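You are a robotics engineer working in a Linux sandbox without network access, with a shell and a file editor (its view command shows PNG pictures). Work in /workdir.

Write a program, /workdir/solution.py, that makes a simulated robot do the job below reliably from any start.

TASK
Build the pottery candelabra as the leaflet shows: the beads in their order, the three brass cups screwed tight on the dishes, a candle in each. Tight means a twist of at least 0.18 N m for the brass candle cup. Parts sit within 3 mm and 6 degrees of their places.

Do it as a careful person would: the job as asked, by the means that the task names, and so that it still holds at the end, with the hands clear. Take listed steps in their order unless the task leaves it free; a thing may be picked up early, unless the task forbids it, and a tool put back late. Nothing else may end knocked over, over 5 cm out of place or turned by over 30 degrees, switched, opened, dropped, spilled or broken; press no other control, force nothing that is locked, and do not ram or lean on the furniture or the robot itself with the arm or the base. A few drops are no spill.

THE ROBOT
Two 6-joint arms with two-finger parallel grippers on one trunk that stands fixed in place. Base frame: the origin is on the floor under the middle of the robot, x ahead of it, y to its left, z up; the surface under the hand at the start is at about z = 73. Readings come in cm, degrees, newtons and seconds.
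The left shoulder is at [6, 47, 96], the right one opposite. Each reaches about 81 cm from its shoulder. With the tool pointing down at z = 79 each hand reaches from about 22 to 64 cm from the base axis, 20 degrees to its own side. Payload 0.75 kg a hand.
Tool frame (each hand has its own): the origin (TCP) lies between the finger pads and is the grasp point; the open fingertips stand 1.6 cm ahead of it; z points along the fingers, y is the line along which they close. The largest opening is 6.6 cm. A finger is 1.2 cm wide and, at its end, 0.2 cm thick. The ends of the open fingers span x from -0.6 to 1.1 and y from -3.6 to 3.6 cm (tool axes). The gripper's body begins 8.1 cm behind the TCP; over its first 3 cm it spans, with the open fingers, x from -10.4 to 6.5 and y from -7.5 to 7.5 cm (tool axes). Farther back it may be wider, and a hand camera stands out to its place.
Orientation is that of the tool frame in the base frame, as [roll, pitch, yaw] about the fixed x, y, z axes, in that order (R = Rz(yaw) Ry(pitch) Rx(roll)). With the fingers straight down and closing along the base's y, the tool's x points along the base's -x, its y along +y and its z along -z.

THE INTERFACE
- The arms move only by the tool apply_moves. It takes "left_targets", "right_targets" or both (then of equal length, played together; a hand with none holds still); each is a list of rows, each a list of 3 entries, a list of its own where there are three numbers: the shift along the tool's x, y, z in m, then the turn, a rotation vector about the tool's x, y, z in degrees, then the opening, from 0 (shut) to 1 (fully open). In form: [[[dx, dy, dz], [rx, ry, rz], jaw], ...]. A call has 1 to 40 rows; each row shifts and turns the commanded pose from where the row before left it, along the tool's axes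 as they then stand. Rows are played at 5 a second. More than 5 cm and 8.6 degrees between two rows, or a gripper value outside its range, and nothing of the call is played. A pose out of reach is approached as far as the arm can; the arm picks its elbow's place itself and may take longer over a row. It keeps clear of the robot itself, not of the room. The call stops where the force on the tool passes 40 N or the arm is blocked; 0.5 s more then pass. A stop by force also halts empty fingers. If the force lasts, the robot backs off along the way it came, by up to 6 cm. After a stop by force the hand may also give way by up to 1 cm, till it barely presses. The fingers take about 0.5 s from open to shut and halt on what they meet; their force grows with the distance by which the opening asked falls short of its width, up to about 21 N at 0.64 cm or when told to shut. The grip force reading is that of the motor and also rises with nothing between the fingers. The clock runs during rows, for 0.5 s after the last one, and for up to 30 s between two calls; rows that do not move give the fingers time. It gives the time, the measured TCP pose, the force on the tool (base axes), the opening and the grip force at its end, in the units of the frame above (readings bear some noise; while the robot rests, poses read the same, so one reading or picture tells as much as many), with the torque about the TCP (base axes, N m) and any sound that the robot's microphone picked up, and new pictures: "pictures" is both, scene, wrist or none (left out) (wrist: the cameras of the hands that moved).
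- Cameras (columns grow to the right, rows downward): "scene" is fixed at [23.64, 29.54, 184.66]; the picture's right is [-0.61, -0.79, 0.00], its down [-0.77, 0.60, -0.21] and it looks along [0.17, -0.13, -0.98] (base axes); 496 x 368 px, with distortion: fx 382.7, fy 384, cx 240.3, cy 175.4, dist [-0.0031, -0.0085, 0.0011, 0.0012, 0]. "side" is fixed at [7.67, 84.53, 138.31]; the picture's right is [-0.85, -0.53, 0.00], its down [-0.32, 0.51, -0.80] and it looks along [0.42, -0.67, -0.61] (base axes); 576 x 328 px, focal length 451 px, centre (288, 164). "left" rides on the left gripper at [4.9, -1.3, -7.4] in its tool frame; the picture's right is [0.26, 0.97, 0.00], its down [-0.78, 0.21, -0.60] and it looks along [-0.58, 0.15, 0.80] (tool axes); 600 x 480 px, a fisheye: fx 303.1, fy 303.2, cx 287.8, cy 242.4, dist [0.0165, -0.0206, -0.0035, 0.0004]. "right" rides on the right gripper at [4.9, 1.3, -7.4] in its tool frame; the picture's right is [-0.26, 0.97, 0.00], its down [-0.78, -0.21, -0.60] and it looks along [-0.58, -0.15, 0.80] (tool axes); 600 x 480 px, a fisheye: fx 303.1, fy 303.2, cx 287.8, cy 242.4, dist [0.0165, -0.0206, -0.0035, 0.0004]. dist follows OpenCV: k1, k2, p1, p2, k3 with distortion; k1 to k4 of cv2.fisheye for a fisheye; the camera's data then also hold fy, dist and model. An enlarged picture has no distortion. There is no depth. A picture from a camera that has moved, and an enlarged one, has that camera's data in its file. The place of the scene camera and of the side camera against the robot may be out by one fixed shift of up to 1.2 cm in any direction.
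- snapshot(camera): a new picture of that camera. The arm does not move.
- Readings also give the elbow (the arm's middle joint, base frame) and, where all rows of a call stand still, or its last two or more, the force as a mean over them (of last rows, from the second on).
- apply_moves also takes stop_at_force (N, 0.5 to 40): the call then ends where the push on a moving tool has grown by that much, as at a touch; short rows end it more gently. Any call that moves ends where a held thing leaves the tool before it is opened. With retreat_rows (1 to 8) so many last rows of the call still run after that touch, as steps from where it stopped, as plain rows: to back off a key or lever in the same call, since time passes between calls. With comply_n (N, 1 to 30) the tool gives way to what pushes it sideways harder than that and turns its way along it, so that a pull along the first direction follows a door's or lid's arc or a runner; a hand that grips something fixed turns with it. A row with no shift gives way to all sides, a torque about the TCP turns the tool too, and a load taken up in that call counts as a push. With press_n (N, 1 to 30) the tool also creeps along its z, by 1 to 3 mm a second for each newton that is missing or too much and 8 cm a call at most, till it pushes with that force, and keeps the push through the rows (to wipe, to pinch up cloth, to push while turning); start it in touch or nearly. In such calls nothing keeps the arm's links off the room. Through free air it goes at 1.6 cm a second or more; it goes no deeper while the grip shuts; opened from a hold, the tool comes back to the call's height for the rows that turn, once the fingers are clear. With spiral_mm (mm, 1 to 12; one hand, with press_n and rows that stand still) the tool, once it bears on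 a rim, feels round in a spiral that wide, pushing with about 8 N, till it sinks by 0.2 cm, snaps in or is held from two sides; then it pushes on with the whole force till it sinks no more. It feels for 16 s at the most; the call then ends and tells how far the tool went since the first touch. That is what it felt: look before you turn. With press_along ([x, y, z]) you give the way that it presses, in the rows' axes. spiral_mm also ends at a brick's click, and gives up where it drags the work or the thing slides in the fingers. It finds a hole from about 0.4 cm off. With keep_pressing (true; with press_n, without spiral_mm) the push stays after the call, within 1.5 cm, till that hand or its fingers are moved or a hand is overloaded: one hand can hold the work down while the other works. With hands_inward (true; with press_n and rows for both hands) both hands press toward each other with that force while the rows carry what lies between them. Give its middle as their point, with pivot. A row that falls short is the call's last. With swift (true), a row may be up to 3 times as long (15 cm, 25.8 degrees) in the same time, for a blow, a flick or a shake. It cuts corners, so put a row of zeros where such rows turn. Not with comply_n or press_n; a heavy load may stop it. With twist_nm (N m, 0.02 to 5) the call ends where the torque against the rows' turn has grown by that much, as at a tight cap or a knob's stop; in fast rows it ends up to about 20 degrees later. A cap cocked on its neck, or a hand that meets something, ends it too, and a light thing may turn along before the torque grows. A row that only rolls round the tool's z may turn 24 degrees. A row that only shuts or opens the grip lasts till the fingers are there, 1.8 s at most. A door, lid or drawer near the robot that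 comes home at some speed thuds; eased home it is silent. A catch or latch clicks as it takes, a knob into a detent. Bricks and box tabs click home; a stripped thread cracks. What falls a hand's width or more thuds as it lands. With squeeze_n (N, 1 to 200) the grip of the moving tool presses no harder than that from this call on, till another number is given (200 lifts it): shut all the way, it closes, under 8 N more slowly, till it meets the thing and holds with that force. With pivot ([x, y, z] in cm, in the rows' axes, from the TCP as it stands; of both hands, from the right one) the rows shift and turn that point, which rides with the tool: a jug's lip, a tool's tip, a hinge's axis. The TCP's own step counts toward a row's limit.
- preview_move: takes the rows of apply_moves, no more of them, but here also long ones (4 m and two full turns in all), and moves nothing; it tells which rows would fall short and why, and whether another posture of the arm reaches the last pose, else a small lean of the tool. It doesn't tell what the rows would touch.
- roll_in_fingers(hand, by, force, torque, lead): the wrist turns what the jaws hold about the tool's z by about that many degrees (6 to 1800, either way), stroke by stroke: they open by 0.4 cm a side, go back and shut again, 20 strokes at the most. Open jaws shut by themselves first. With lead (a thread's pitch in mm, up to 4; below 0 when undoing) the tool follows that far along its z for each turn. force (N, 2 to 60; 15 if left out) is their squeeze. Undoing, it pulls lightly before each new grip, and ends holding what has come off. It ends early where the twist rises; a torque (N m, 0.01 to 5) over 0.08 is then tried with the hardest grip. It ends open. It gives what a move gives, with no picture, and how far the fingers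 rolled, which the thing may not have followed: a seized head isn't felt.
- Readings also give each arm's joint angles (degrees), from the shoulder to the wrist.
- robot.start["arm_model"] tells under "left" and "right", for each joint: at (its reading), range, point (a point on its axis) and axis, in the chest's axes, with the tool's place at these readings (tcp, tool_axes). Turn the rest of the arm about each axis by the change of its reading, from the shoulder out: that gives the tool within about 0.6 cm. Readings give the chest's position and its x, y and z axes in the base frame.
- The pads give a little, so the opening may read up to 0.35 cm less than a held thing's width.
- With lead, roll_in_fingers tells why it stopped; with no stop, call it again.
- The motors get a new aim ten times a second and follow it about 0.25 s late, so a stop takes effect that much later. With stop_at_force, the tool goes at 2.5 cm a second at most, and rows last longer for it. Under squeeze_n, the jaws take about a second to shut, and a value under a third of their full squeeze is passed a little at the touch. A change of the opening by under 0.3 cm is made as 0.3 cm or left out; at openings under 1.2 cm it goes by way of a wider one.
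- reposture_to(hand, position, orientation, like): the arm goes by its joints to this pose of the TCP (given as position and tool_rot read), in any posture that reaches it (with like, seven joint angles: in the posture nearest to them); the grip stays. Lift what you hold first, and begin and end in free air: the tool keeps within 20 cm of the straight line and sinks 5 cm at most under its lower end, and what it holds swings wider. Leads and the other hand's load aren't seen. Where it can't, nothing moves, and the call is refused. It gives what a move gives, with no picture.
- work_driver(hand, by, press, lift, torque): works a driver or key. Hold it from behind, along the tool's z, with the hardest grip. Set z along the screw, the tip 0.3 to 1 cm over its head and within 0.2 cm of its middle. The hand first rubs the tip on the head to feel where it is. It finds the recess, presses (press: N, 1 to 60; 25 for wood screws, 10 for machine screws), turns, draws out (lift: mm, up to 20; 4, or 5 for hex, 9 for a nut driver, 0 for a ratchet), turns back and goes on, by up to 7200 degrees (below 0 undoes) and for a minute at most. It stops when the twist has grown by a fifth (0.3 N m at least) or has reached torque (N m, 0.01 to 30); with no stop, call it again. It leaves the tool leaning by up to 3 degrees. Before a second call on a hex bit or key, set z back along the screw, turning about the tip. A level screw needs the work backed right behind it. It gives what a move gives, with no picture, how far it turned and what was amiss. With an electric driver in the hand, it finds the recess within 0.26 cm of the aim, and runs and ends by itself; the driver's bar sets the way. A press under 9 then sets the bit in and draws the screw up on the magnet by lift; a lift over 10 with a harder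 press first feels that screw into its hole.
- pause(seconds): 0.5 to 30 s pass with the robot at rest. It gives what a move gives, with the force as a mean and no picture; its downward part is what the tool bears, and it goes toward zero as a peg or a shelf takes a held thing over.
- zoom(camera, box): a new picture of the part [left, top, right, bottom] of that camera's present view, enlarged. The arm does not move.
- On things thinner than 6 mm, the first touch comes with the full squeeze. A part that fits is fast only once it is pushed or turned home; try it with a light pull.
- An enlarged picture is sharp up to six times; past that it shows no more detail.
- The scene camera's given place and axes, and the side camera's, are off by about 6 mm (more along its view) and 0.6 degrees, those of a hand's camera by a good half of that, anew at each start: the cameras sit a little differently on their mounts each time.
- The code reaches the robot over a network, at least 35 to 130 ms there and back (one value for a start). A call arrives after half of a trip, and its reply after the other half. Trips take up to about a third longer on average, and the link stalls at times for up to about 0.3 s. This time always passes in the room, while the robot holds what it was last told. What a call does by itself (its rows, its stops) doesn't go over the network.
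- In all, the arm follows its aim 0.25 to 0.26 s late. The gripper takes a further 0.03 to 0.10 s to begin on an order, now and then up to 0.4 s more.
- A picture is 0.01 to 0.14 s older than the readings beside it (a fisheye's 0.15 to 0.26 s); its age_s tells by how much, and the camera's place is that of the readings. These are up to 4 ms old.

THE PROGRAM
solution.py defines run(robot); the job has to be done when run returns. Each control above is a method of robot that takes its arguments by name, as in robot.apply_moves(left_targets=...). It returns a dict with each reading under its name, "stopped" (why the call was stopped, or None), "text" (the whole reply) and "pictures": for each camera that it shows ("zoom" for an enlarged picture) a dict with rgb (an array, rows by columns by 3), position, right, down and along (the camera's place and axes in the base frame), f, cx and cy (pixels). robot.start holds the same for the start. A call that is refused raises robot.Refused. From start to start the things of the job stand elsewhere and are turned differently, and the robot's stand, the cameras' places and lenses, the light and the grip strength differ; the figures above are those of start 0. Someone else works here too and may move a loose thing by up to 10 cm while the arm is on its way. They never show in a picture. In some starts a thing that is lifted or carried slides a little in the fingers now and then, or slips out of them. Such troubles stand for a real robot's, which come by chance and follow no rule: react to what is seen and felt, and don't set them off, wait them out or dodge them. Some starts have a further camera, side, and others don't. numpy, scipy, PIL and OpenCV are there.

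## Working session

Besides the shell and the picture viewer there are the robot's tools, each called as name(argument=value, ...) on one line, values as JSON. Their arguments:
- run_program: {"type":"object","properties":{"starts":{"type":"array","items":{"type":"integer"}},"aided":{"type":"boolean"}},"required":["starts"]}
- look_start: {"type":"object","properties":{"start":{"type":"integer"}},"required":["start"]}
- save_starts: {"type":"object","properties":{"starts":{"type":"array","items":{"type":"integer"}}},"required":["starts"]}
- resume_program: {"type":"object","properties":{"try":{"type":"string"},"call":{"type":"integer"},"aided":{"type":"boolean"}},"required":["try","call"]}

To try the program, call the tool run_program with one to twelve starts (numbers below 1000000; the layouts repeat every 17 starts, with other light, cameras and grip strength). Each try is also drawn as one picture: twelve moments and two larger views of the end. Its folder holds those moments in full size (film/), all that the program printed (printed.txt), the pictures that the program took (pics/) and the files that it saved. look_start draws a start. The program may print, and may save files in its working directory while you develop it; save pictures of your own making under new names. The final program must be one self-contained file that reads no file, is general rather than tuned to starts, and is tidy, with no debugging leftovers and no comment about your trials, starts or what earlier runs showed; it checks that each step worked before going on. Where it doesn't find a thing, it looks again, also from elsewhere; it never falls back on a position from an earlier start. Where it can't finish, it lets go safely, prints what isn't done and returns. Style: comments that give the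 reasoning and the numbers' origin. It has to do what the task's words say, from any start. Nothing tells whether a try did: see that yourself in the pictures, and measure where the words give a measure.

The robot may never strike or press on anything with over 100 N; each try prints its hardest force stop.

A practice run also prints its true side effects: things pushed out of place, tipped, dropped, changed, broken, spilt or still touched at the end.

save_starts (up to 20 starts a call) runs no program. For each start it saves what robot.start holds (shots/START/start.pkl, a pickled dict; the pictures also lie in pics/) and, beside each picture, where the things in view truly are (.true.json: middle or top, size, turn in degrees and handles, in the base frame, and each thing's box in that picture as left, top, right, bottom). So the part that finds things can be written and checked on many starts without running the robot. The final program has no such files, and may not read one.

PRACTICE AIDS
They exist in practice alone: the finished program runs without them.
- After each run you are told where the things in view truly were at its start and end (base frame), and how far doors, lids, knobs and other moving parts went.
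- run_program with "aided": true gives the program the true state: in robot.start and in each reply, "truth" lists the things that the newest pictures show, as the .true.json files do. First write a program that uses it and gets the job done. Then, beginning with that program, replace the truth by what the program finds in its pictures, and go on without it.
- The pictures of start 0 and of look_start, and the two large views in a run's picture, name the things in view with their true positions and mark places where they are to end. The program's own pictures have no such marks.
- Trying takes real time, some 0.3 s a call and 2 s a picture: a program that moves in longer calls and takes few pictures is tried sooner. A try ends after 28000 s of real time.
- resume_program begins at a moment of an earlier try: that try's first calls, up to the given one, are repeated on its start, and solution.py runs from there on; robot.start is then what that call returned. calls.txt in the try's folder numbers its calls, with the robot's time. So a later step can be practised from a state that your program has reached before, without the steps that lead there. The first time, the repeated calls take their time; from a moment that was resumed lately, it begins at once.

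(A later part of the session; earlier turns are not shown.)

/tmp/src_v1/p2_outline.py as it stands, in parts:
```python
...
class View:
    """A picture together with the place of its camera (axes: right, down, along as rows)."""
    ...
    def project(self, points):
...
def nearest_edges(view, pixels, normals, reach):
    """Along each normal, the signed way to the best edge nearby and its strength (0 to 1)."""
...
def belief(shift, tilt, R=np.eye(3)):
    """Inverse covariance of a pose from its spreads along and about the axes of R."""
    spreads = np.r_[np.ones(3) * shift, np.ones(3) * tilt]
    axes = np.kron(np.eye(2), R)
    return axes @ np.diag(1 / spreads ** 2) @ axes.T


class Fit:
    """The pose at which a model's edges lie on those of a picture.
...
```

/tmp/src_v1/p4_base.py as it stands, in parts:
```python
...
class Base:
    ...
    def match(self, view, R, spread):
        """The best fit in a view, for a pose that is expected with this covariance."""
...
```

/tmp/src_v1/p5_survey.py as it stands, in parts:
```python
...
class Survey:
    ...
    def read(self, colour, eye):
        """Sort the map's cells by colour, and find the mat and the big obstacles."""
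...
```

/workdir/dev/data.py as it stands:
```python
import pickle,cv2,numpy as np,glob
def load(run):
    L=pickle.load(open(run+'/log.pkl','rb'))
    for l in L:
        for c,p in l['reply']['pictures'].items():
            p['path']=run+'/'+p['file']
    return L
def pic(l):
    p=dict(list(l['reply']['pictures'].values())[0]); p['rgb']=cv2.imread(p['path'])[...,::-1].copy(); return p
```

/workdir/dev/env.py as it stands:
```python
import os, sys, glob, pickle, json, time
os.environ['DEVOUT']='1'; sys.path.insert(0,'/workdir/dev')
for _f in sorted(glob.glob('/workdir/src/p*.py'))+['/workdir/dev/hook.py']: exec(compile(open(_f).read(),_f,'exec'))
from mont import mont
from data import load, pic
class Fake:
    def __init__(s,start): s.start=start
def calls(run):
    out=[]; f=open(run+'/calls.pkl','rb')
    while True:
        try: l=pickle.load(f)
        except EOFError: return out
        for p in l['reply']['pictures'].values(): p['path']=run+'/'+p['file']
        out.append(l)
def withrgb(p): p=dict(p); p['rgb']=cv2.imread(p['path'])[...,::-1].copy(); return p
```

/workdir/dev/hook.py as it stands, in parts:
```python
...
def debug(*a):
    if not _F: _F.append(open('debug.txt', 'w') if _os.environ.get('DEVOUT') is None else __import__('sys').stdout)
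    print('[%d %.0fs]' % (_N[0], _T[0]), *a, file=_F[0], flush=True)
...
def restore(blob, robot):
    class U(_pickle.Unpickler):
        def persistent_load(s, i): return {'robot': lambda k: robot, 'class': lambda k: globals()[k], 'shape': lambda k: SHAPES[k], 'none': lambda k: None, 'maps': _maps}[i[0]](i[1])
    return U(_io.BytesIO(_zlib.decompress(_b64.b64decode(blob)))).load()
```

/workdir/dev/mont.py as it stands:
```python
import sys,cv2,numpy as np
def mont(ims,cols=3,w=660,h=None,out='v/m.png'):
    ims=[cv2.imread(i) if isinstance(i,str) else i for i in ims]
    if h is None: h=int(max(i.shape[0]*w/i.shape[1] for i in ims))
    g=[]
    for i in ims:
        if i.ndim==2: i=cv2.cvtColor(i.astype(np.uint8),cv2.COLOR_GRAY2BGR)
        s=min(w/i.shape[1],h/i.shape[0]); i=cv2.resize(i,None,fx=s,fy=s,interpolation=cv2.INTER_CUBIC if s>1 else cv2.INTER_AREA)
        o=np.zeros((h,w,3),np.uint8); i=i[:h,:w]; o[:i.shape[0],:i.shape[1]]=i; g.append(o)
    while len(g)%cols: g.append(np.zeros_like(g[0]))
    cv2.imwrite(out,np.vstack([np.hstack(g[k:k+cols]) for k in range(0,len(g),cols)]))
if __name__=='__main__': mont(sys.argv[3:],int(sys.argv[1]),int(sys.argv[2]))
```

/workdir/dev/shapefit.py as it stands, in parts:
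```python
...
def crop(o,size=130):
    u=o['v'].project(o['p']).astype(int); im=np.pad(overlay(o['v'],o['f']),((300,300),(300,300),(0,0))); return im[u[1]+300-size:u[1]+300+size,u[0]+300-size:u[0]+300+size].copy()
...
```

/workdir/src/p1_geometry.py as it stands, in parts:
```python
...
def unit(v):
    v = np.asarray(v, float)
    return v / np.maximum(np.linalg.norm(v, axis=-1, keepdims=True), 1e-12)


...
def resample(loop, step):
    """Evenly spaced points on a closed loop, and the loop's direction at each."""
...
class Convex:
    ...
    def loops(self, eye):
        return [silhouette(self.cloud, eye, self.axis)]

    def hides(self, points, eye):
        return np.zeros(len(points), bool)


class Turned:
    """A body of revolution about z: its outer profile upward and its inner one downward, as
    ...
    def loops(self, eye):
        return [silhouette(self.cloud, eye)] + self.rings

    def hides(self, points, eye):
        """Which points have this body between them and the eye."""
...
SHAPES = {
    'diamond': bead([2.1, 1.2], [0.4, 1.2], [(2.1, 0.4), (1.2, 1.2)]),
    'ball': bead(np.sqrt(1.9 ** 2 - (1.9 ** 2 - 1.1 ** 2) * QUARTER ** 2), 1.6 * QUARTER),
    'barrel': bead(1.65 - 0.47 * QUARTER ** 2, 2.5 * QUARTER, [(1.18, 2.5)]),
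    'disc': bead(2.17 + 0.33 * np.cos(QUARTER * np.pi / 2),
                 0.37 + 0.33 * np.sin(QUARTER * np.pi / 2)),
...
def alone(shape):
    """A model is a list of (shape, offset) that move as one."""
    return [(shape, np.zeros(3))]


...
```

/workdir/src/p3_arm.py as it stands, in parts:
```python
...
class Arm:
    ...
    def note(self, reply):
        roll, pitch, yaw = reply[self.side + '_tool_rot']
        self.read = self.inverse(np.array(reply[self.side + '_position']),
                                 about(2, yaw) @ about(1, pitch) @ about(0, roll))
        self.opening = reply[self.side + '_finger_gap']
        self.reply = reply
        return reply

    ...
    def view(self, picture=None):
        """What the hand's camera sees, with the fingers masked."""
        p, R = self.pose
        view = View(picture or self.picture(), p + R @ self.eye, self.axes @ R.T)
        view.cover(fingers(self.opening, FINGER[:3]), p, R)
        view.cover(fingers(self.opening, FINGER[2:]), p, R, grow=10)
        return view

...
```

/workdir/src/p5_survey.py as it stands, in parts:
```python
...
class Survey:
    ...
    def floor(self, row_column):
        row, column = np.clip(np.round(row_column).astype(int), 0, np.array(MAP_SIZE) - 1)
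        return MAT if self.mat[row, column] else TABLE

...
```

```bash
cd /workdir && grep -h "locate cup\|in hand cup\|near " runs/022_start*/debug.txt | grep -A2 "locate cup" | grep -v "^--" | cut -c1-190
```

```text
[419 734s] locate cup 0.77 len 36 [ 46.51 -37.65  74.73] [-0.07  0.02  0.4 ] axis [-0.01 -0.02  1.  ] [0.77 0.71 0.67 0.61 0.48 0.47]
[420 737s] near 0.54 [-0.   -0.01 -0.13]
[425 743s] in hand cup 0.68 [-0.09 -0.01  1.2 ] [-0.15 -0.01  0.12] turn [ 0.45 -0.19  0.  ] gap 2.74
[486 849s] locate cup 0.77 len 34 [68.95 36.83 75.44] [-0.1  -0.17  0.17] axis [-0.03  0.01  1.  ] [0.77 0.6  0.56 0.55 0.5  0.49]
[487 852s] near 0.76 [-0.05  0.01 -0.04]
[495 860s] in hand cup 0.82 [0.05 0.01 1.27] [-0.08  0.01  0.23] turn [-0.48 -0.59  0.17] gap 2.72
[501 872s] locate cup 0.77 len 38 [54.04 41.91 75.53] [-0.13 -0.04  0.23] axis [-0.02 -0.01  1.  ] [0.77 0.72 0.53 0.51 0.49 0.49]
[502 875s] near 0.77 [-0.   -0.02 -0.1 ]
[507 881s] in hand cup 0.78 [-0.07  0.    0.97] [-0.03  0.   -0.  ] turn [-0.48  0.44  0.  ] gap 2.74
[566 978s] locate cup 0.70 len 34 [ 59.87 -15.22  75.54] [0.08 0.16 0.26] axis [0. 0. 1.] [0.7  0.6  0.5  0.48 0.46 0.46]
[567 981s] near 0.71 [ 0.06  0.06 -0.19]
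[572 987s] in hand cup 0.74 [-0.01 -0.02  1.25] [-0.05 -0.02  0.16] turn [ 0.82 -0.59 -0.2 ] gap 2.75
[580 1006s] locate cup 0.78 len 38 [23.9  12.24 74.49] [-0.05 -0.11 -0.62] axis [-0.05  0.11  0.99] [0.78 0.59 0.52 0.52 0.51 0.49]
[581 1008s] near 0.61 [-0.04 -0.01 -0.42]
[607 1037s] locate cup 0.77 len 37 [23.5  12.3  74.61] [0.08 0.1  0.18] axis [-0.01  0.02  1.  ] [0.77 0.64 0.53 0.5  0.5  0.49]
[608 1040s] near 0.74 [-0.01  0.02 -0.43]
[652 1129s] locate cup 0.86 len 37 [23.57 12.08 74.63] [ 0.11 -0.24  0.2 ] axis [-0.01 -0.01  1.  ] [0.86 0.82 0.6  0.57 0.57 0.55]
[653 1132s] locate cup 0.84 len 37 [23.43 12.26 74.57] [-0.14  0.19 -0.06] axis [-0.01 -0.    1.  ] [0.84 0.65 0.59 0.57 0.54 0.5 ]
[654 1136s] locate cup 0.84 len 37 [23.44 12.2  74.63] [ 0.01 -0.07  0.06] axis [-0.   -0.01  1.  ] [0.84 0.81 0.58 0.57 0.56 0.55]
[655 1139s] near 0.83 [ 0.06  0.03 -0.22]
[660 1146s] in hand cup 0.71 [0.07 0.01 1.73] [-0.02  0.01  0.04] turn [-0.37  0.49 -0.01] gap 2.72
[321 555s] locate cup 0.70 len 38 [59.64 33.45 75.48] [ 0.25 -0.15  0.17] axis [-0.12  0.04  0.99] [0.7  0.69 0.54 0.51 0.48 0.46]
[322 558s] near 0.72 [-0.19  0.04  0.14]
[327 564s] in hand cup 0.74 [ 0.21 -0.01  1.33] [-0.06 -0.01  0.02] turn [-0.33  0.31  0.03] gap 2.74
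[333 574s] locate cup 0.78 len 37 [53.92 32.99 75.72] [-0.16  0.01  0.2 ] axis [-0.02 -0.    1.  ] [0.78 0.65 0.53 0.53 0.45 0.44]
[334 578s] near 0.78 [ 0.02 -0.02 -0.09]
[339 584s] in hand cup 0.73 [ 0.04 -0.    1.25] [-0.05 -0.    0.  ] turn [-0.27  0.03  0.  ] gap 2.74
[382 673s] locate cup 0.76 len 38 [ 32.52 -35.17  74.39] [-0.35 -0.05 -0.2 ] axis [-0.   -0.01  1.  ] [0.76 0.62 0.44 0.43 0.42 0.41]
[383 676s] near 0.77 [ 0.02  0.07 -0.04]
[388 683s] in hand cup 0.74 [-0.16 -0.01  1.05] [-0.11 -0.01 -0.03] turn [ 0.78 -0.44 -0.  ] gap 2.72
[433 773s] locate cup 0.72 len 37 [ 30.08 -42.26  74.39] [0.06 0.34 0.22] axis [-0.01  0.01  1.  ] [0.72 0.63 0.48 0.45 0.45 0.42]
[434 776s] near 0.77 [-0.    0.07 -0.05]
[439 782s] in hand cup 0.72 [ 0.02 -0.01  0.95] [ 0.11 -0.01 -0.02] turn [0.29 0.84 0.01] gap 2.74
[321 542s] locate cup 0.72 len 34 [68.43 31.29 75.3 ] [ 1.51 -1.   -0.  ] axis [-0.04  0.    1.  ] [0.72 0.68 0.6  0.51 0.51 0.48]
[322 546s] near 0.75 [ 0.1  -0.01 -0.2 ]
[327 552s] in hand cup 0.75 [-0.09  0.01  1.24] [-0.07  0.01  0.06] turn [-0.33  0.26  0.13] gap 2.72
[333 565s] locate cup 0.80 len 37 [50.72 29.84 75.39] [-0.14 -0.02  0.28] axis [-0.02  0.    1.  ] [0.8  0.68 0.55 0.49 0.45 0.44]
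[334 568s] near 0.78 [-0.02  0.02 -0.07]
[339 574s] in hand cup 0.72 [-0.05  0.01  1.29] [-0.06  0.01  0.1 ] turn [-0.88  0.22  0.  ] gap 2.72
[386 662s] locate cup 0.77 len 38 [ 34.08 -42.05  74.65] [-1.68  1.74  0.22] axis [-0.02 -0.    1.  ] [0.77 0.75 0.56 0.52 0.49 0.48]
[387 665s] near 0.77 [ 0.   -0.02 -0.19]
[392 671s] in hand cup 0.72 [ 0.13 -0.    1.13] [ 0.   -0.    0.05] turn [-0.38  0.45  0.  ] gap 2.72
[437 761s] locate cup 0.74 len 38 [ 46.51 -40.76  74.68] [-1.58  1.27  0.34] axis [-0.02 -0.01  1.  ] [0.74 0.55 0.55 0.54 0.5  0.47]
[438 764s] near 0.77 [-0.   -0.02 -0.12]
[443 770s] in hand cup 0.77 [-0.02 -0.    1.25] [ 0.   -0.    0.11] turn [-0.16  0.33  0.  ] gap 2.72
[338 564s] locate cup 0.79 len 38 [57.69 27.79 75.26] [-1.04 -1.18  0.24] axis [-0.1   0.04  0.99] [0.79 0.76 0.48 0.47 0.46 0.45]
[339 567s] near 0.72 [-0.15  0.04 -0.03]
[344 572s] in hand cup 0.74 [0.03 0.01 1.35] [0.06 0.01 0.2 ] turn [-0.26  0.71  0.02] gap 2.7
[350 583s] locate cup 0.74 len 37 [53.71 33.03 75.39] [-0.22  0.07  0.29] axis [-0.01 -0.01  1.  ] [0.74 0.68 0.51 0.49 0.48 0.48]
[351 586s] near 0.74 [ 0.04 -0.02 -0.15]
[357 593s] in hand cup 0.73 [ 0.1  -0.    1.27] [ 0.04 -0.    0.11] turn [-0.26  0.72  0.01] gap 2.7
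[411 691s] locate cup 0.76 len 36 [ 43.07 -23.25  75.55] [0.85 0.7  0.18] axis [-0.03 -0.01  1.  ] [0.76 0.6  0.53 0.52 0.51 0.51]
[412 694s] near 0.77 [ 0.05 -0.   -0.13]
[417 700s] in hand cup 0.77 [-0.26 -0.01  1.08] [-0.08 -0.01  0.09] turn [0.67 0.14 0.  ] gap 2.7
[425 718s] locate cup 0.59 len 36 [24.02 -0.29 73.8 ] [-0.02 -0.42 -0.93] axis [ 0.01 -0.    1.  ] [0.59 0.52 0.5  0.49 0.47 0.46]
[426 720s] near 0.23 [-0.09  0.03  0.02]
[439 739s] locate cup 0.79 len 36 [ 57.47 -33.87  75.59] [0.22 0.75 0.28] axis [-0.01 -0.01  1.  ] [0.79 0.64 0.49 0.46 0.45 0.44]
[440 742s] near 0.75 [ 0.01 -0.   -0.14]
[445 748s] in hand cup 0.77 [-0.12 -0.    1.08] [-0.12 -0.    0.09] turn [ 0.61 -0.21  0.01] gap 2.7
[453 766s] locate cup 0.59 len 26 [23.75 -0.53 74.27] [-0.48 -0.54 -0.1 ] axis [-0.01 -0.09 -1.  ] [0.59 0.56 0.55 0.51 0.5  0.49]
[454 769s] locate cup 0.64 len 38 [24.22  0.25 73.68] [ 0.47  0.78 -0.59] axis [-0.01  0.01  1.  ] [0.64 0.53 0.41 0.4  0.39 0.39]
[455 773s] locate cup 0.69 len 34 [24.08  0.1  74.36] [-0.14 -0.15  0.68] axis [-0.01  0.03  1.  ] [0.69 0.66 0.55 0.54 0.54 0.52]
[456 776s] near 0.40 [-0.26 -0.11  0.08]
[470 802s] locate cup 0.78 len 36 [30.29 -6.56 74.57] [-0.3   0.35  0.59] axis [-0.02  0.01  1.  ] [0.78 0.72 0.53 0.51 0.5  0.5 ]
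[471 804s] near 0.75 [ 0.03  0.02 -0.02]
[476 810s] in hand cup 0.70 [0.18 0.01 1.43] [-0.04  0.01  0.05] turn [-1.08  0.61 -0.  ] gap 2.7
[523 896s] locate cup 0.74 len 36 [23.11 -0.01 74.63] [ 0.24 -0.89  0.23] axis [-0.    0.02  1.  ] [0.74 0.61 0.59 0.5  0.49 0.49]
[524 898s] near 0.74 [-0.01  0.05 -0.1 ]
[550 928s] locate cup 0.75 len 37 [23.11 -0.   74.66] [-0.03  0.01  0.26] axis [-0.01  0.02  1.  ] [0.75 0.65 0.51 0.51 0.51 0.5 ]
[551 931s] near 0.76 [-0.02  0.01 -0.02]
[67 128s] near 0.76 [-0.01 -0.01  0.05]
[448 751s] locate cup 0.73 len 37 [53.25 45.83 75.35] [ 1.27 -0.55  0.05] axis [-0.02  0.01  1.  ] [0.73 0.62 0.48 0.46 0.46 0.45]
[449 754s] near 0.74 [-0.02  0.06 -0.14]
[454 760s] in hand cup 0.68 [0.   0.   1.18] [-0.07  0.    0.09] turn [ 0.3   0.22 -0.  ] gap 2.7
[516 862s] locate cup 0.72 len 23 [ 29.38 -22.44  74.51] [-0.48  0.85  0.14] axis [ 0.23  0.1  -0.97] [0.72 0.66 0.47 0.46 0.46 0.46]
[517 866s] locate cup 0.62 len 25 [ 28.98 -22.61  74.65] [-0.4  -0.17  0.14] axis [-0.11 -0.1  -0.99] [0.62 0.6  0.54 0.43 0.39 0.36]
[518 870s] locate cup 0.76 len 38 [ 28.95 -22.4   74.4 ] [-0.04  0.21 -0.25] axis [-0.02  0.01  1.  ] [0.76 0.56 0.44 0.44 0.44 0.43]
[521 880s] locate cup 0.65 len 34 [ 29.45 -22.41  73.99] [ 0.5  -0.02 -0.41] axis [0.01 0.   1.  ] [0.65 0.64 0.6  0.59 0.5  0.49]
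[522 883s] near 0.77 [ 0.04 -0.07 -0.04]
[527 889s] in hand cup 0.85 [-0.04  0.02  1.24] [-0.07  0.02  0.11] turn [ 0.3   1.04 -0.39] gap 2.7
[533 906s] locate cup 0.77 len 38 [33.01 24.17 74.46] [-0.    0.2   0.24] axis [-0.01  0.01  1.  ] [0.77 0.74 0.55 0.55 0.51 0.5 ]
[534 909s] near 0.74 [-0.    0.07 -0.19]
[539 915s] in hand cup 0.67 [0.08 0.01 1.1 ] [0.01 0.01 0.06] turn [-0.26  0.21 -0.  ] gap 2.7
[591 1008s] locate cup 0.76 len 23 [ 44.66 -17.34  75.51] [-0.2  -0.65  0.26] axis [ 0.21  0.01 -0.98] [0.76 0.72 0.48 0.45 0.44 0.44]
[592 1012s] locate cup 0.79 len 18 [ 44.35 -17.27  75.69] [-0.32  0.07  0.18] axis [-0.19  0.1  -0.98] [0.79 0.75 0.49 0.47 0.45 0.43]
[593 1019s] locate cup 0.75 len 37 [ 44.44 -17.26  75.31] [ 0.1   0.01 -0.38] axis [-0.01  0.02  1.  ] [0.75 0.61 0.48 0.47 0.41 0.4 ]
[594 1022s] locate cup 0.66 len 38 [ 44.51 -17.46  75.5 ] [ 0.06 -0.2   0.19] axis [-0.   -0.02  1.  ] [0.66 0.64 0.5  0.47 0.46 0.46]
[595 1025s] near 0.69 [-0.06  0.11 -0.31]
[600 1031s] in hand cup 0.73 [-0.11 -0.01  1.12] [-0.06 -0.01  0.08] turn [ 0.85 -0.05 -0.  ] gap 2.73
[608 1049s] locate cup 0.71 len 37 [23.82 -0.15 74.43] [-0.27 -0.19 -0.62] axis [-0.02  0.02  1.  ] [0.71 0.64 0.53 0.49 0.48 0.46]
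[609 1052s] near 0.70 [-0.01  0.02 -0.22]
[622 1065s] in hand cup 0.78 [-0.19  0.02  1.6 ] [-0.01  0.02  0.11] turn [-0.94 -0.35  0.  ] gap 2.7
[693 1157s] locate cup 0.74 len 38 [26.87 -2.38 74.44] [0.66 0.5  0.04] axis [-0.01  0.01  1.  ] [0.74 0.67 0.48 0.48 0.48 0.47]
[694 1160s] near 0.71 [ 0.04  0.   -0.22]
[699 1166s] in hand cup 0.75 [-0.04  0.02  1.1 ] [-0.07  0.02  0.07] turn [-1.25 -0.2   0.01] gap 2.73
[326 588s] locate cup 0.74 len 35 [67.59 41.12 75.7 ] [-0.05  0.09  0.39] axis [-0.02  0.    1.  ] [0.74 0.57 0.54 0.53 0.52 0.51]
[327 591s] near 0.70 [ 0.06  0.01 -0.07]
[332 597s] in hand cup 0.77 [-0.06  0.02  1.27] [-0.07  0.02  0.13] turn [-0.31 -0.16  0.08] gap 2.74
[338 609s] locate cup 0.80 len 38 [53.99 35.93 75.77] [-0.3   0.01  0.29] axis [-0.01  0.    1.  ] [0.8  0.73 0.54 0.54 0.53 0.52]
[339 612s] near 0.77 [ 0.05  0.02 -0.08]
[344 618s] in hand cup 0.72 [-0.09  0.    1.17] [-0.11  0.    0.09] turn [-0.1  -0.11  0.  ] gap 2.74
[433 747s] locate cup 0.76 len 36 [ 36.83 -29.02  74.65] [0.37 0.4  0.6 ] axis [-0.02 -0.    1.  ] [0.76 0.73 0.51 0.49 0.49 0.48]
[434 750s] near 0.75 [ 0.06 -0.01 -0.17]
[439 756s] in hand cup 0.76 [-0.   -0.02  1.06] [ 0.01 -0.02  0.03] turn [0.03 0.03 0.  ] gap 2.74
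[519 875s] locate cup 0.76 len 34 [ 66.6  -22.11  75.49] [-0.17 -0.45  0.26] axis [-0.    0.01  1.  ] [0.76 0.62 0.6  0.56 0.55 0.51]
[520 878s] near 0.69 [ 0.1   0.08 -0.14]
[525 884s] in hand cup 0.69 [ 0.01 -0.02  1.21] [-0.06 -0.02  0.14] turn [-0.   -0.24  0.  ] gap 2.74
[533 903s] locate cup 0.70 len 38 [23.49 -0.62 74.68] [-0.24 -0.72 -5.02] axis [-0.01  0.01  1.  ] [0.7  0.66 0.65 0.63 0.57 0.5 ]
[534 906s] near 0.78 [ 0.01 -0.02 -0.19]
[560 936s] locate cup 0.76 len 38 [23.54 -0.64 74.59] [0.76 1.03 0.24] axis [-0.01  0.    1.  ] [0.76 0.67 0.6  0.59 0.5  0.46]
[561 938s] near 0.77 [ 0.09  0.05 -0.27]
[599 999s] locate cup 0.76 len 24 [23.56 -0.76 74.9 ] [ 0.01 -0.11  0.56] axis [-0.05 -0.16 -0.99] [0.76 0.72 0.44 0.42 0.42 0.42]
[600 1002s] locate cup 0.66 len 38 [23.59 -0.56 73.66] [ 0.03  0.2  -1.24] axis [-0. -0.  1.] [0.66 0.64 0.54 0.52 0.38 0.37]
[601 1005s] locate cup 0.74 len 34 [23.62 -0.68 74.41] [ 0.04 -0.13  0.75] axis [-0.  0.  1.] [0.74 0.72 0.55 0.53 0.53 0.52]
[602 1008s] near 0.74 [-0.01 -0.02 -0.01]
[678 1091s] locate cup 0.67 len 33 [ 31.66 -48.93  74.21] [-0.2  -0.62 -0.11] axis [ 0.96  0.   -0.27] [0.67 0.66 0.61 0.6  0.51 0.49]
[679 1096s] locate cup 0.70 len 33 [ 31.52 -48.67  74.14] [-0.14  0.26 -0.06] axis [ 1.   -0.   -0.09] [0.7  0.65 0.61 0.58 0.54 0.54]
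[680 1099s] near 0.52 [-0.1   0.23  0.  ]
[716 1180s] locate cup 0.72 len 38 [23.7  -0.67 74.61] [0.43 0.38 0.27] axis [-0.  0.  1.] [0.72 0.6  0.5  0.47 0.46 0.46]
[717 1182s] near 0.73 [-0.05  0.03 -0.15]
[722 1188s] in hand cup 0.75 [-0.06  0.01  0.94] [-0.03  0.01  0.08] turn [-0.41 -0.11 -0.  ] gap 2.74
[313 532s] locate cup 0.51 len 36 [51.8  45.63 74.84] [ 0.92  0.36 -0.46] axis [-0.01  0.02  1.  ] [0.51 0.5  0.47 0.45 0.44 0.44]
[314 535s] near 0.53 [-0.11 -0.01  0.13]
[319 541s] in hand cup 0.59 [-0.1   0.02  1.02] [-0.13  0.02 -0.08] turn [ 3.5  -0.49 -0.11] gap 2.69
[325 554s] locate cup 0.59 len 24 [51.22 45.44 75.05] [ 0.19  0.42 -0.12] axis [ 0.21  0.05 -0.98] [0.59 0.56 0.51 0.49 0.48 0.46]
[326 557s] locate cup 0.75 len 18 [50.74 45.1  76.13] [-0.49 -0.34  1.08] axis [-0.17 -0.08 -0.98] [0.75 0.75 0.51 0.48 0.47 0.46]
[327 562s] locate cup 0.62 len 27 [50.99 45.7  76.2 ] [0.25 0.6  0.07] axis [ 0.09  0.05 -0.99] [0.62 0.56 0.56 0.5  0.49 0.49]
[328 566s] near 0.56 [-0.13 -0.09 -0.02]
[333 572s] in hand cup 0.71 [ 0.27 -0.01  1.66] [ 0.24 -0.01  0.49] turn [-1.06  9.44 -1.12] gap 2.72
[339 590s] locate cup 0.73 len 33 [ 41.   -12.24  75.4 ] [-0.63 -1.15  0.06] axis [-0.01  0.01  1.  ] [0.73 0.66 0.52 0.5  0.49 0.48]
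[340 593s] near 0.77 [ 0.01 -0.02  0.  ]
[345 599s] in hand cup 0.73 [-0.07  0.01  1.1 ] [-0.05  0.01  0.04] turn [ 0.16  0.15 -0.14] gap 2.72
[351 616s] locate cup 0.81 len 37 [45.04 17.96 75.63] [-0.13 -0.05  0.17] axis [-0.01  0.02  1.  ] [0.81 0.7  0.54 0.52 0.5  0.49]
[352 619s] near 0.75 [-0.03 -0.05 -0.06]
[358 626s] in hand cup 0.72 [-0.11  0.01  0.93] [-0.15  0.01  0.03] turn [-0.61  0.29 -0.  ] gap 2.72
[409 718s] locate cup 0.77 len 37 [ 46.26 -37.63  74.88] [-0.37  0.08  0.28] axis [-0.01 -0.02  1.  ] [0.77 0.73 0.69 0.55 0.52 0.47]
[410 721s] near 0.72 [ 0.01 -0.05 -0.12]
[415 727s] in hand cup 0.73 [-0.   -0.    1.15] [-0.07 -0.    0.11] turn [ 0.29 -0.49 -0.01] gap 2.72
[463 819s] locate cup 0.83 len 21 [51.5  45.52 75.39] [ 1.58  1.45 -0.13] axis [-0.62 -0.78  0.03] [0.83 0.71 0.68 0.6  0.53 0.45]
[464 827s] locate cup 0.79 len 32 [51.44 45.69 75.19] [-0.05  0.16 -0.19] axis [-0.62 -0.78 -0.01] [0.79 0.69 0.59 0.58 0.58 0.58]
[465 830s] near 0.78 [-0.01 -0.04  0.14]
[470 836s] in hand cup 0.87 [0.18 0.03 0.99] [ 0.01  0.03 -0.11] turn [-0.04  0.    0.06] gap 2.72
[476 852s] locate cup 0.59 len 24 [51.73 45.3  75.04] [ 0.52  0.35 -0.62] axis [ 0.21  0.04 -0.98] [0.59 0.54 0.53 0.52 0.46 0.46]
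[477 856s] locate cup 0.78 len 23 [51.26 44.99 76.23] [-0.48 -0.31  1.19] axis [-0.12 -0.1  -0.99] [0.78 0.74 0.56 0.48 0.48 0.47]
[478 860s] locate cup 0.57 len 27 [51.5  45.19 75.16] [ 0.25  0.2  -1.07] axis [-0.01 -0.99 -0.16] [0.57 0.55 0.53 0.52 0.5  0.47]
[479 868s] locate cup 0.81 len 32 [51.19 45.12 75.95] [-0.31 -0.07  0.79] axis [-0.04 -0.03  1.  ] [0.81 0.6  0.48 0.41 0.38 0.38]
[480 871s] near 0.69 [-0.02  0.07 -0.16]
[485 877s] in hand cup 0.65 [-0.17  0.02  1.12] [-0.13  0.02  0.11] turn [-0.77 -0.7  -0.04] gap 2.72
[318 560s] locate cup 0.76 len 33 [71.14 18.31 75.65] [-0.7   0.47  0.39] axis [-0.   -0.01  1.  ] [0.76 0.74 0.71 0.7  0.7  0.65]
[319 564s] near 0.78 [ 0.26 -0.13 -0.11]
[324 569s] in hand cup 0.77 [0.03 0.01 1.23] [-0.05  0.01  0.07] turn [-0.15  1.71  0.15] gap 2.74
[330 585s] locate cup 0.55 len 37 [54.36 36.18 73.7 ] [ 0.23  0.24 -0.84] axis [-0.02  0.02  1.  ] [0.55 0.53 0.51 0.49 0.46 0.45]
[331 588s] near 0.54 [ 0.01 -0.08  0.32]
[336 594s] in hand cup 0.52 [ 0.22 -0.04  0.69] [ 0.04 -0.04 -0.33] turn [-0.5  -2.51 -0.  ] gap 2.7
[342 605s] locate cup 0.77 len 37 [54.11 38.9  74.79] [-0.15 -0.04  0.18] axis [-0.02 -0.    1.  ] [0.77 0.54 0.5  0.49 0.48 0.48]
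[343 608s] near 0.75 [ 0.    0.02 -0.12]
[348 614s] in hand cup 0.76 [0.04 0.01 1.04] [0.07 0.01 0.07] turn [-0.41  0.6  -0.  ] gap 2.74
[402 712s] locate cup 0.79 len 36 [ 52.58 -40.57  75.6 ] [ 0.57 -0.64  0.14] axis [-0.01 -0.    1.  ] [0.79 0.66 0.56 0.53 0.53 0.5 ]
[403 714s] near 0.77 [ 0.04 -0.   -0.1 ]
[408 720s] in hand cup 0.77 [-0.04 -0.    1.21] [-0.04 -0.    0.06] turn [-0.24 -0.13 -0.  ] gap 2.74
[454 809s] locate cup 0.79 len 37 [ 58.54 -35.24  75.62] [-0.04  0.11  0.34] axis [-0.01 -0.    1.  ] [0.79 0.64 0.52 0.51 0.48 0.48]
[455 812s] near 0.77 [-0.02 -0.04 -0.14]
[460 818s] in hand cup 0.74 [-0.01 -0.    1.22] [-0.04 -0.    0.11] turn [-0.05 -0.17 -0.  ] gap 2.7
```

```bash
cd /workdir && cat > dev/crop.py <<'E'
import sys,cv2,numpy as np
sys.path.insert(0,'dev')
from mont import mont
# crop.py cols x0 y0 x1 y1 files...
cols=int(sys.argv[1]); x0,y0,x1,y1=map(int,sys.argv[2:6])
mont([cv2.imread(f)[y0:y1,x0:x1] for f in sys.argv[6:]],cols,1500//cols)
E
R=runs/022_start6; Q=runs/022_start7; python dev/crop.py 4 170 120 430 380 $R/im_0313_left.png $R/ov_0313_locate.jpg $R/im_0325_left.png $R/ov_0325_locate.jpg $R/im_0326_left.png $R/ov_0326_locate.jpg $Q/im_0330_left.png $Q/ov_0330_locate.jpg $Q/im_0342_left.png $Q/ov_0342_locate.jpg $Q/im_0336_left.png $Q/ov_0336_hand.jpg
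```

```text
(no output)
```

View /workdir/v/m.png

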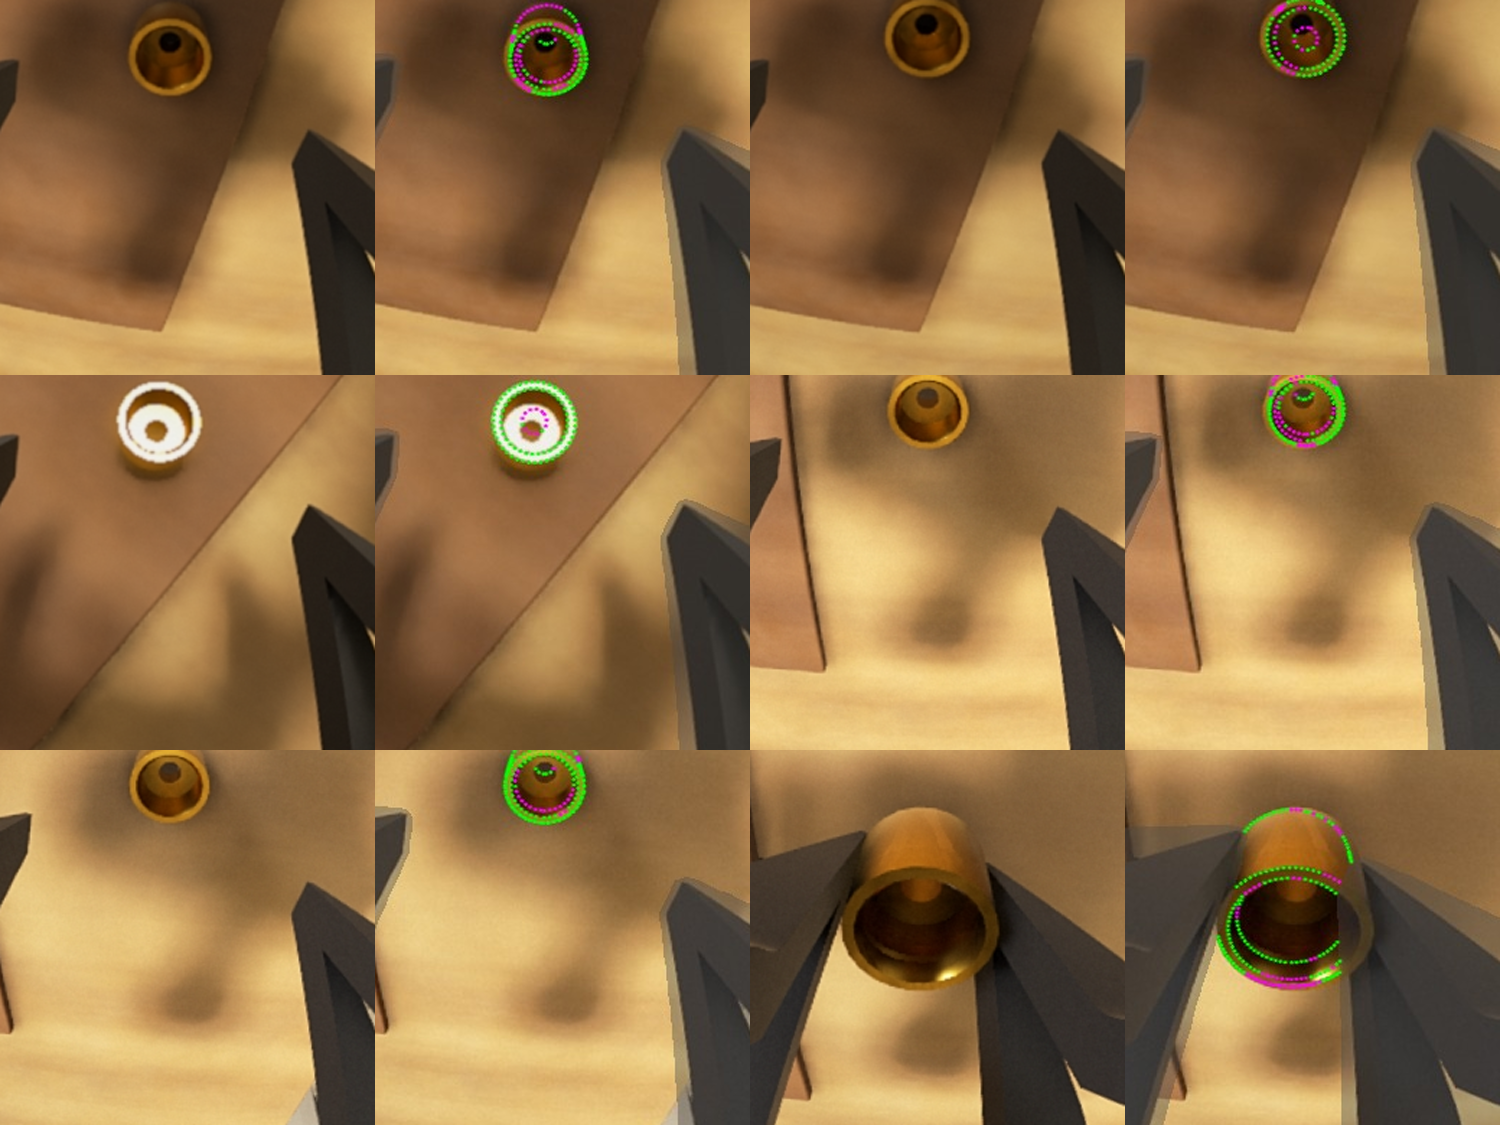

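```bash
cd /workdir && cat > dev/replay.py <<'E'
# helpers to rebuild views of earlier runs (exec after env.py)
import re, zlib, base64
def job_at(run, n):
    st=sorted(glob.glob(run+'/state_*.pkl')); ns=[int(s[-8:-4]) for s in st]
    k=min(range(len(ns)), key=lambda i: abs(ns[i]-n)+ (0 if ns[i]>=n else 60))
    job=restore(base64.b64encode(zlib.compress(open(st[k],'rb').read())), None)
    prev=[s for s,m in zip(st,ns) if m<=n]
    if prev: job.base.stacks=restore(base64.b64encode(zlib.compress(open(prev[-1],'rb').read())), None).base.stacks
    else: job.base.stacks=[[],[],[]]
    return job
def view_at(job, C, n):
    c=C[n]; side=[k for k in c['reply']['pictures'] if k in('left','right')][0]
    arm=job.arms[side=='right']; arm.note(c['reply'])
    return arm, arm.view(withrgb(c['reply']['pictures'][side]))
def vec(s): return np.array([float(x) for x in s.split()])
def lines(run, pat):
    for l in open(run+'/debug.txt'):
        m=re.match(r'\[(\d+) \d+s\] '+pat, l)
        if m: yield int(m.group(1)), l, [vec(x) for x in re.findall(r'\[([-0-9. e]+)\]', l)]
E
cat > dev/t23.py <<'E'
exec(open('dev/env.py').read()); exec(open('dev/replay.py').read())
D=[]
for run in sorted(glob.glob('runs/02[12]_start*')):
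    C=calls(run)
    for n,l,v in lines(run,'locate '):
        kind=l.split()[3]
        job=job_at(run,n)
        try: arm,view=view_at(job,C,n)
        except Exception as e: print(run,n,e); continue
        D.append(dict(run=run,n=n,kind=kind,p=v[0],prior=v[0]-v[1],axis=v[2],score=v[3][0],floor=float(job.room.floor(v[0])),eye=view.eye,axes=view.axes,pic=C[n]['reply']['pictures'][arm.side],mask=np.packbits(view.mask>0),base=(job.base.p,job.base.R,job.base.stacks)))
pickle.dump(D,open('dev/loc.pkl','wb'))
for kind in SHAPES:
    d=[x for x in D if x['kind']==kind and abs(x['axis'][2])>.98]
    h=np.array([x['p'][2]-x['floor']-SHAPES[kind].half for x in d])
    print(kind,len(d),'dz pct',np.percentile(h,[0,5,25,50,75,95,100]),'score',np.percentile([x['score'] for x in d],[0,5,50]))
E
time python dev/t23.py
```

```text
diamond 14 dz pct [-0.37 -0.34 -0.26 -0.15 -0.09 -0.05 -0.04] score [0.7  0.73 0.82]
ball 25 dz pct [-0.66 -0.44 -0.35 -0.24 -0.16  0.11  0.19] score [0.7  0.72 0.83]
barrel 7 dz pct [-0.01 -0.01  0.    0.09  0.12  0.22  0.25] score [0.74 0.74 0.79]
disc 25 dz pct [-0.46 -0.38 -0.26 -0.15 -0.01  0.14  0.15] score [0.56 0.69 0.81]
dish 24 dz pct [-0.42 -0.39 -0.25 -0.13 -0.05  0.14  0.26] score [0.61 0.62 0.7 ]
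cup 59 dz pct [-0.82 -0.69 -0.06  0.12  0.21  0.44  0.85] score [0.51 0.59 0.76]
candle 24 dz pct [-0.15 -0.13  0.1   0.16  0.3   0.41  0.41] score [0.72 0.75 0.86]
real	0m12.455s
user	0m11.850s
sys	0m0.409s
```

```bash
cd /workdir && cat > dev/t24.py <<'E'
exec(open('dev/env.py').read())
D=pickle.load(open('dev/loc.pkl','rb'))
def mkview(d):
    v=View(withrgb(d['pic']),d['eye'],d['axes']); v.mask=np.unpackbits(d['mask']).reshape(v.mask.shape); return v
outer=[(1.08, -1.48), (1.36, -1.2), (1.36, 1.48)]; inner=[(1.16, 1.48), (1.04, 1.1), (1.04, -0.2), (0.4, -0.2), (0.4, -1.48)]
allr=[(1.36, 1.48), (1.16, 1.48), (1.04, 1.1), (1.04,-.2),(0.4,-.2),(1.08, -1.48), (0.4, -1.48)]
full=Turned(outer,inner,allr)
cups=[d for d in D if d['kind']=='cup' and d['axis'][2]>.98 and d['score']>.72]
# which rings are found, and where their edges lie
res={i:[] for i in range(len(allr)+1)}
for d in cups:
    v=mkview(d); f=Fit(v,alone(SHAPES['cup']),(d['p'],np.eye(3)),belief([2,2,.5],4),(5,3,2,1.5,1.5),step=.1)
    eye=(v.eye-f.p)@f.R
    for j,loop in enumerate(full.loops(eye)):
        P,T=resample(loop,.1); s=~full.hides(P,eye) if j else np.ones(len(P),bool)
        if s.sum()<4: continue
        X=P[s]@f.R.T+f.p; px=v.project(X); n=unit(v.project(X+T[s]@f.R.T*.01)-px)[:,::-1]*[1,-1]
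        n*=np.sign(((px-v.project(loop.mean(0)@f.R.T+f.p))*n).sum(1))[:,None]
        m,st=nearest_edges(v,px,n,1.5)
        res[j].append((s.sum()*.1,(st*np.exp(-.5*m**2)).mean(),np.average(m,weights=st+1e-6)))
for j in res:
    if res[j]: print((['sil']+allr)[j],len(res[j]),np.mean(res[j],0),np.std(res[j],0))
E
time python dev/t24.py
```

```text
sil 39 [13.77  0.81 -0.13] [0.86 0.06 0.15]
(1.36, 1.48) 39 [8.5  0.91 0.14] [0.   0.05 0.09]
(1.16, 1.48) 39 [ 7.3   0.83 -0.36] [0.   0.06 0.24]
(1.04, 1.1) 39 [5.68 0.41 0.9 ] [0.92 0.1  0.37]
(1.04, -0.2) 38 [ 3.18  0.57 -0.32] [0.58 0.16 0.39]
(0.4, -0.2) 37 [ 2.38  0.82 -0.05] [0.37 0.15 0.28]
(0.4, -1.48) 34 [0.97 0.68 0.61] [0.12 0.22 0.68]
real	0m1.412s
user	0m1.440s
sys	0m0.068s
```

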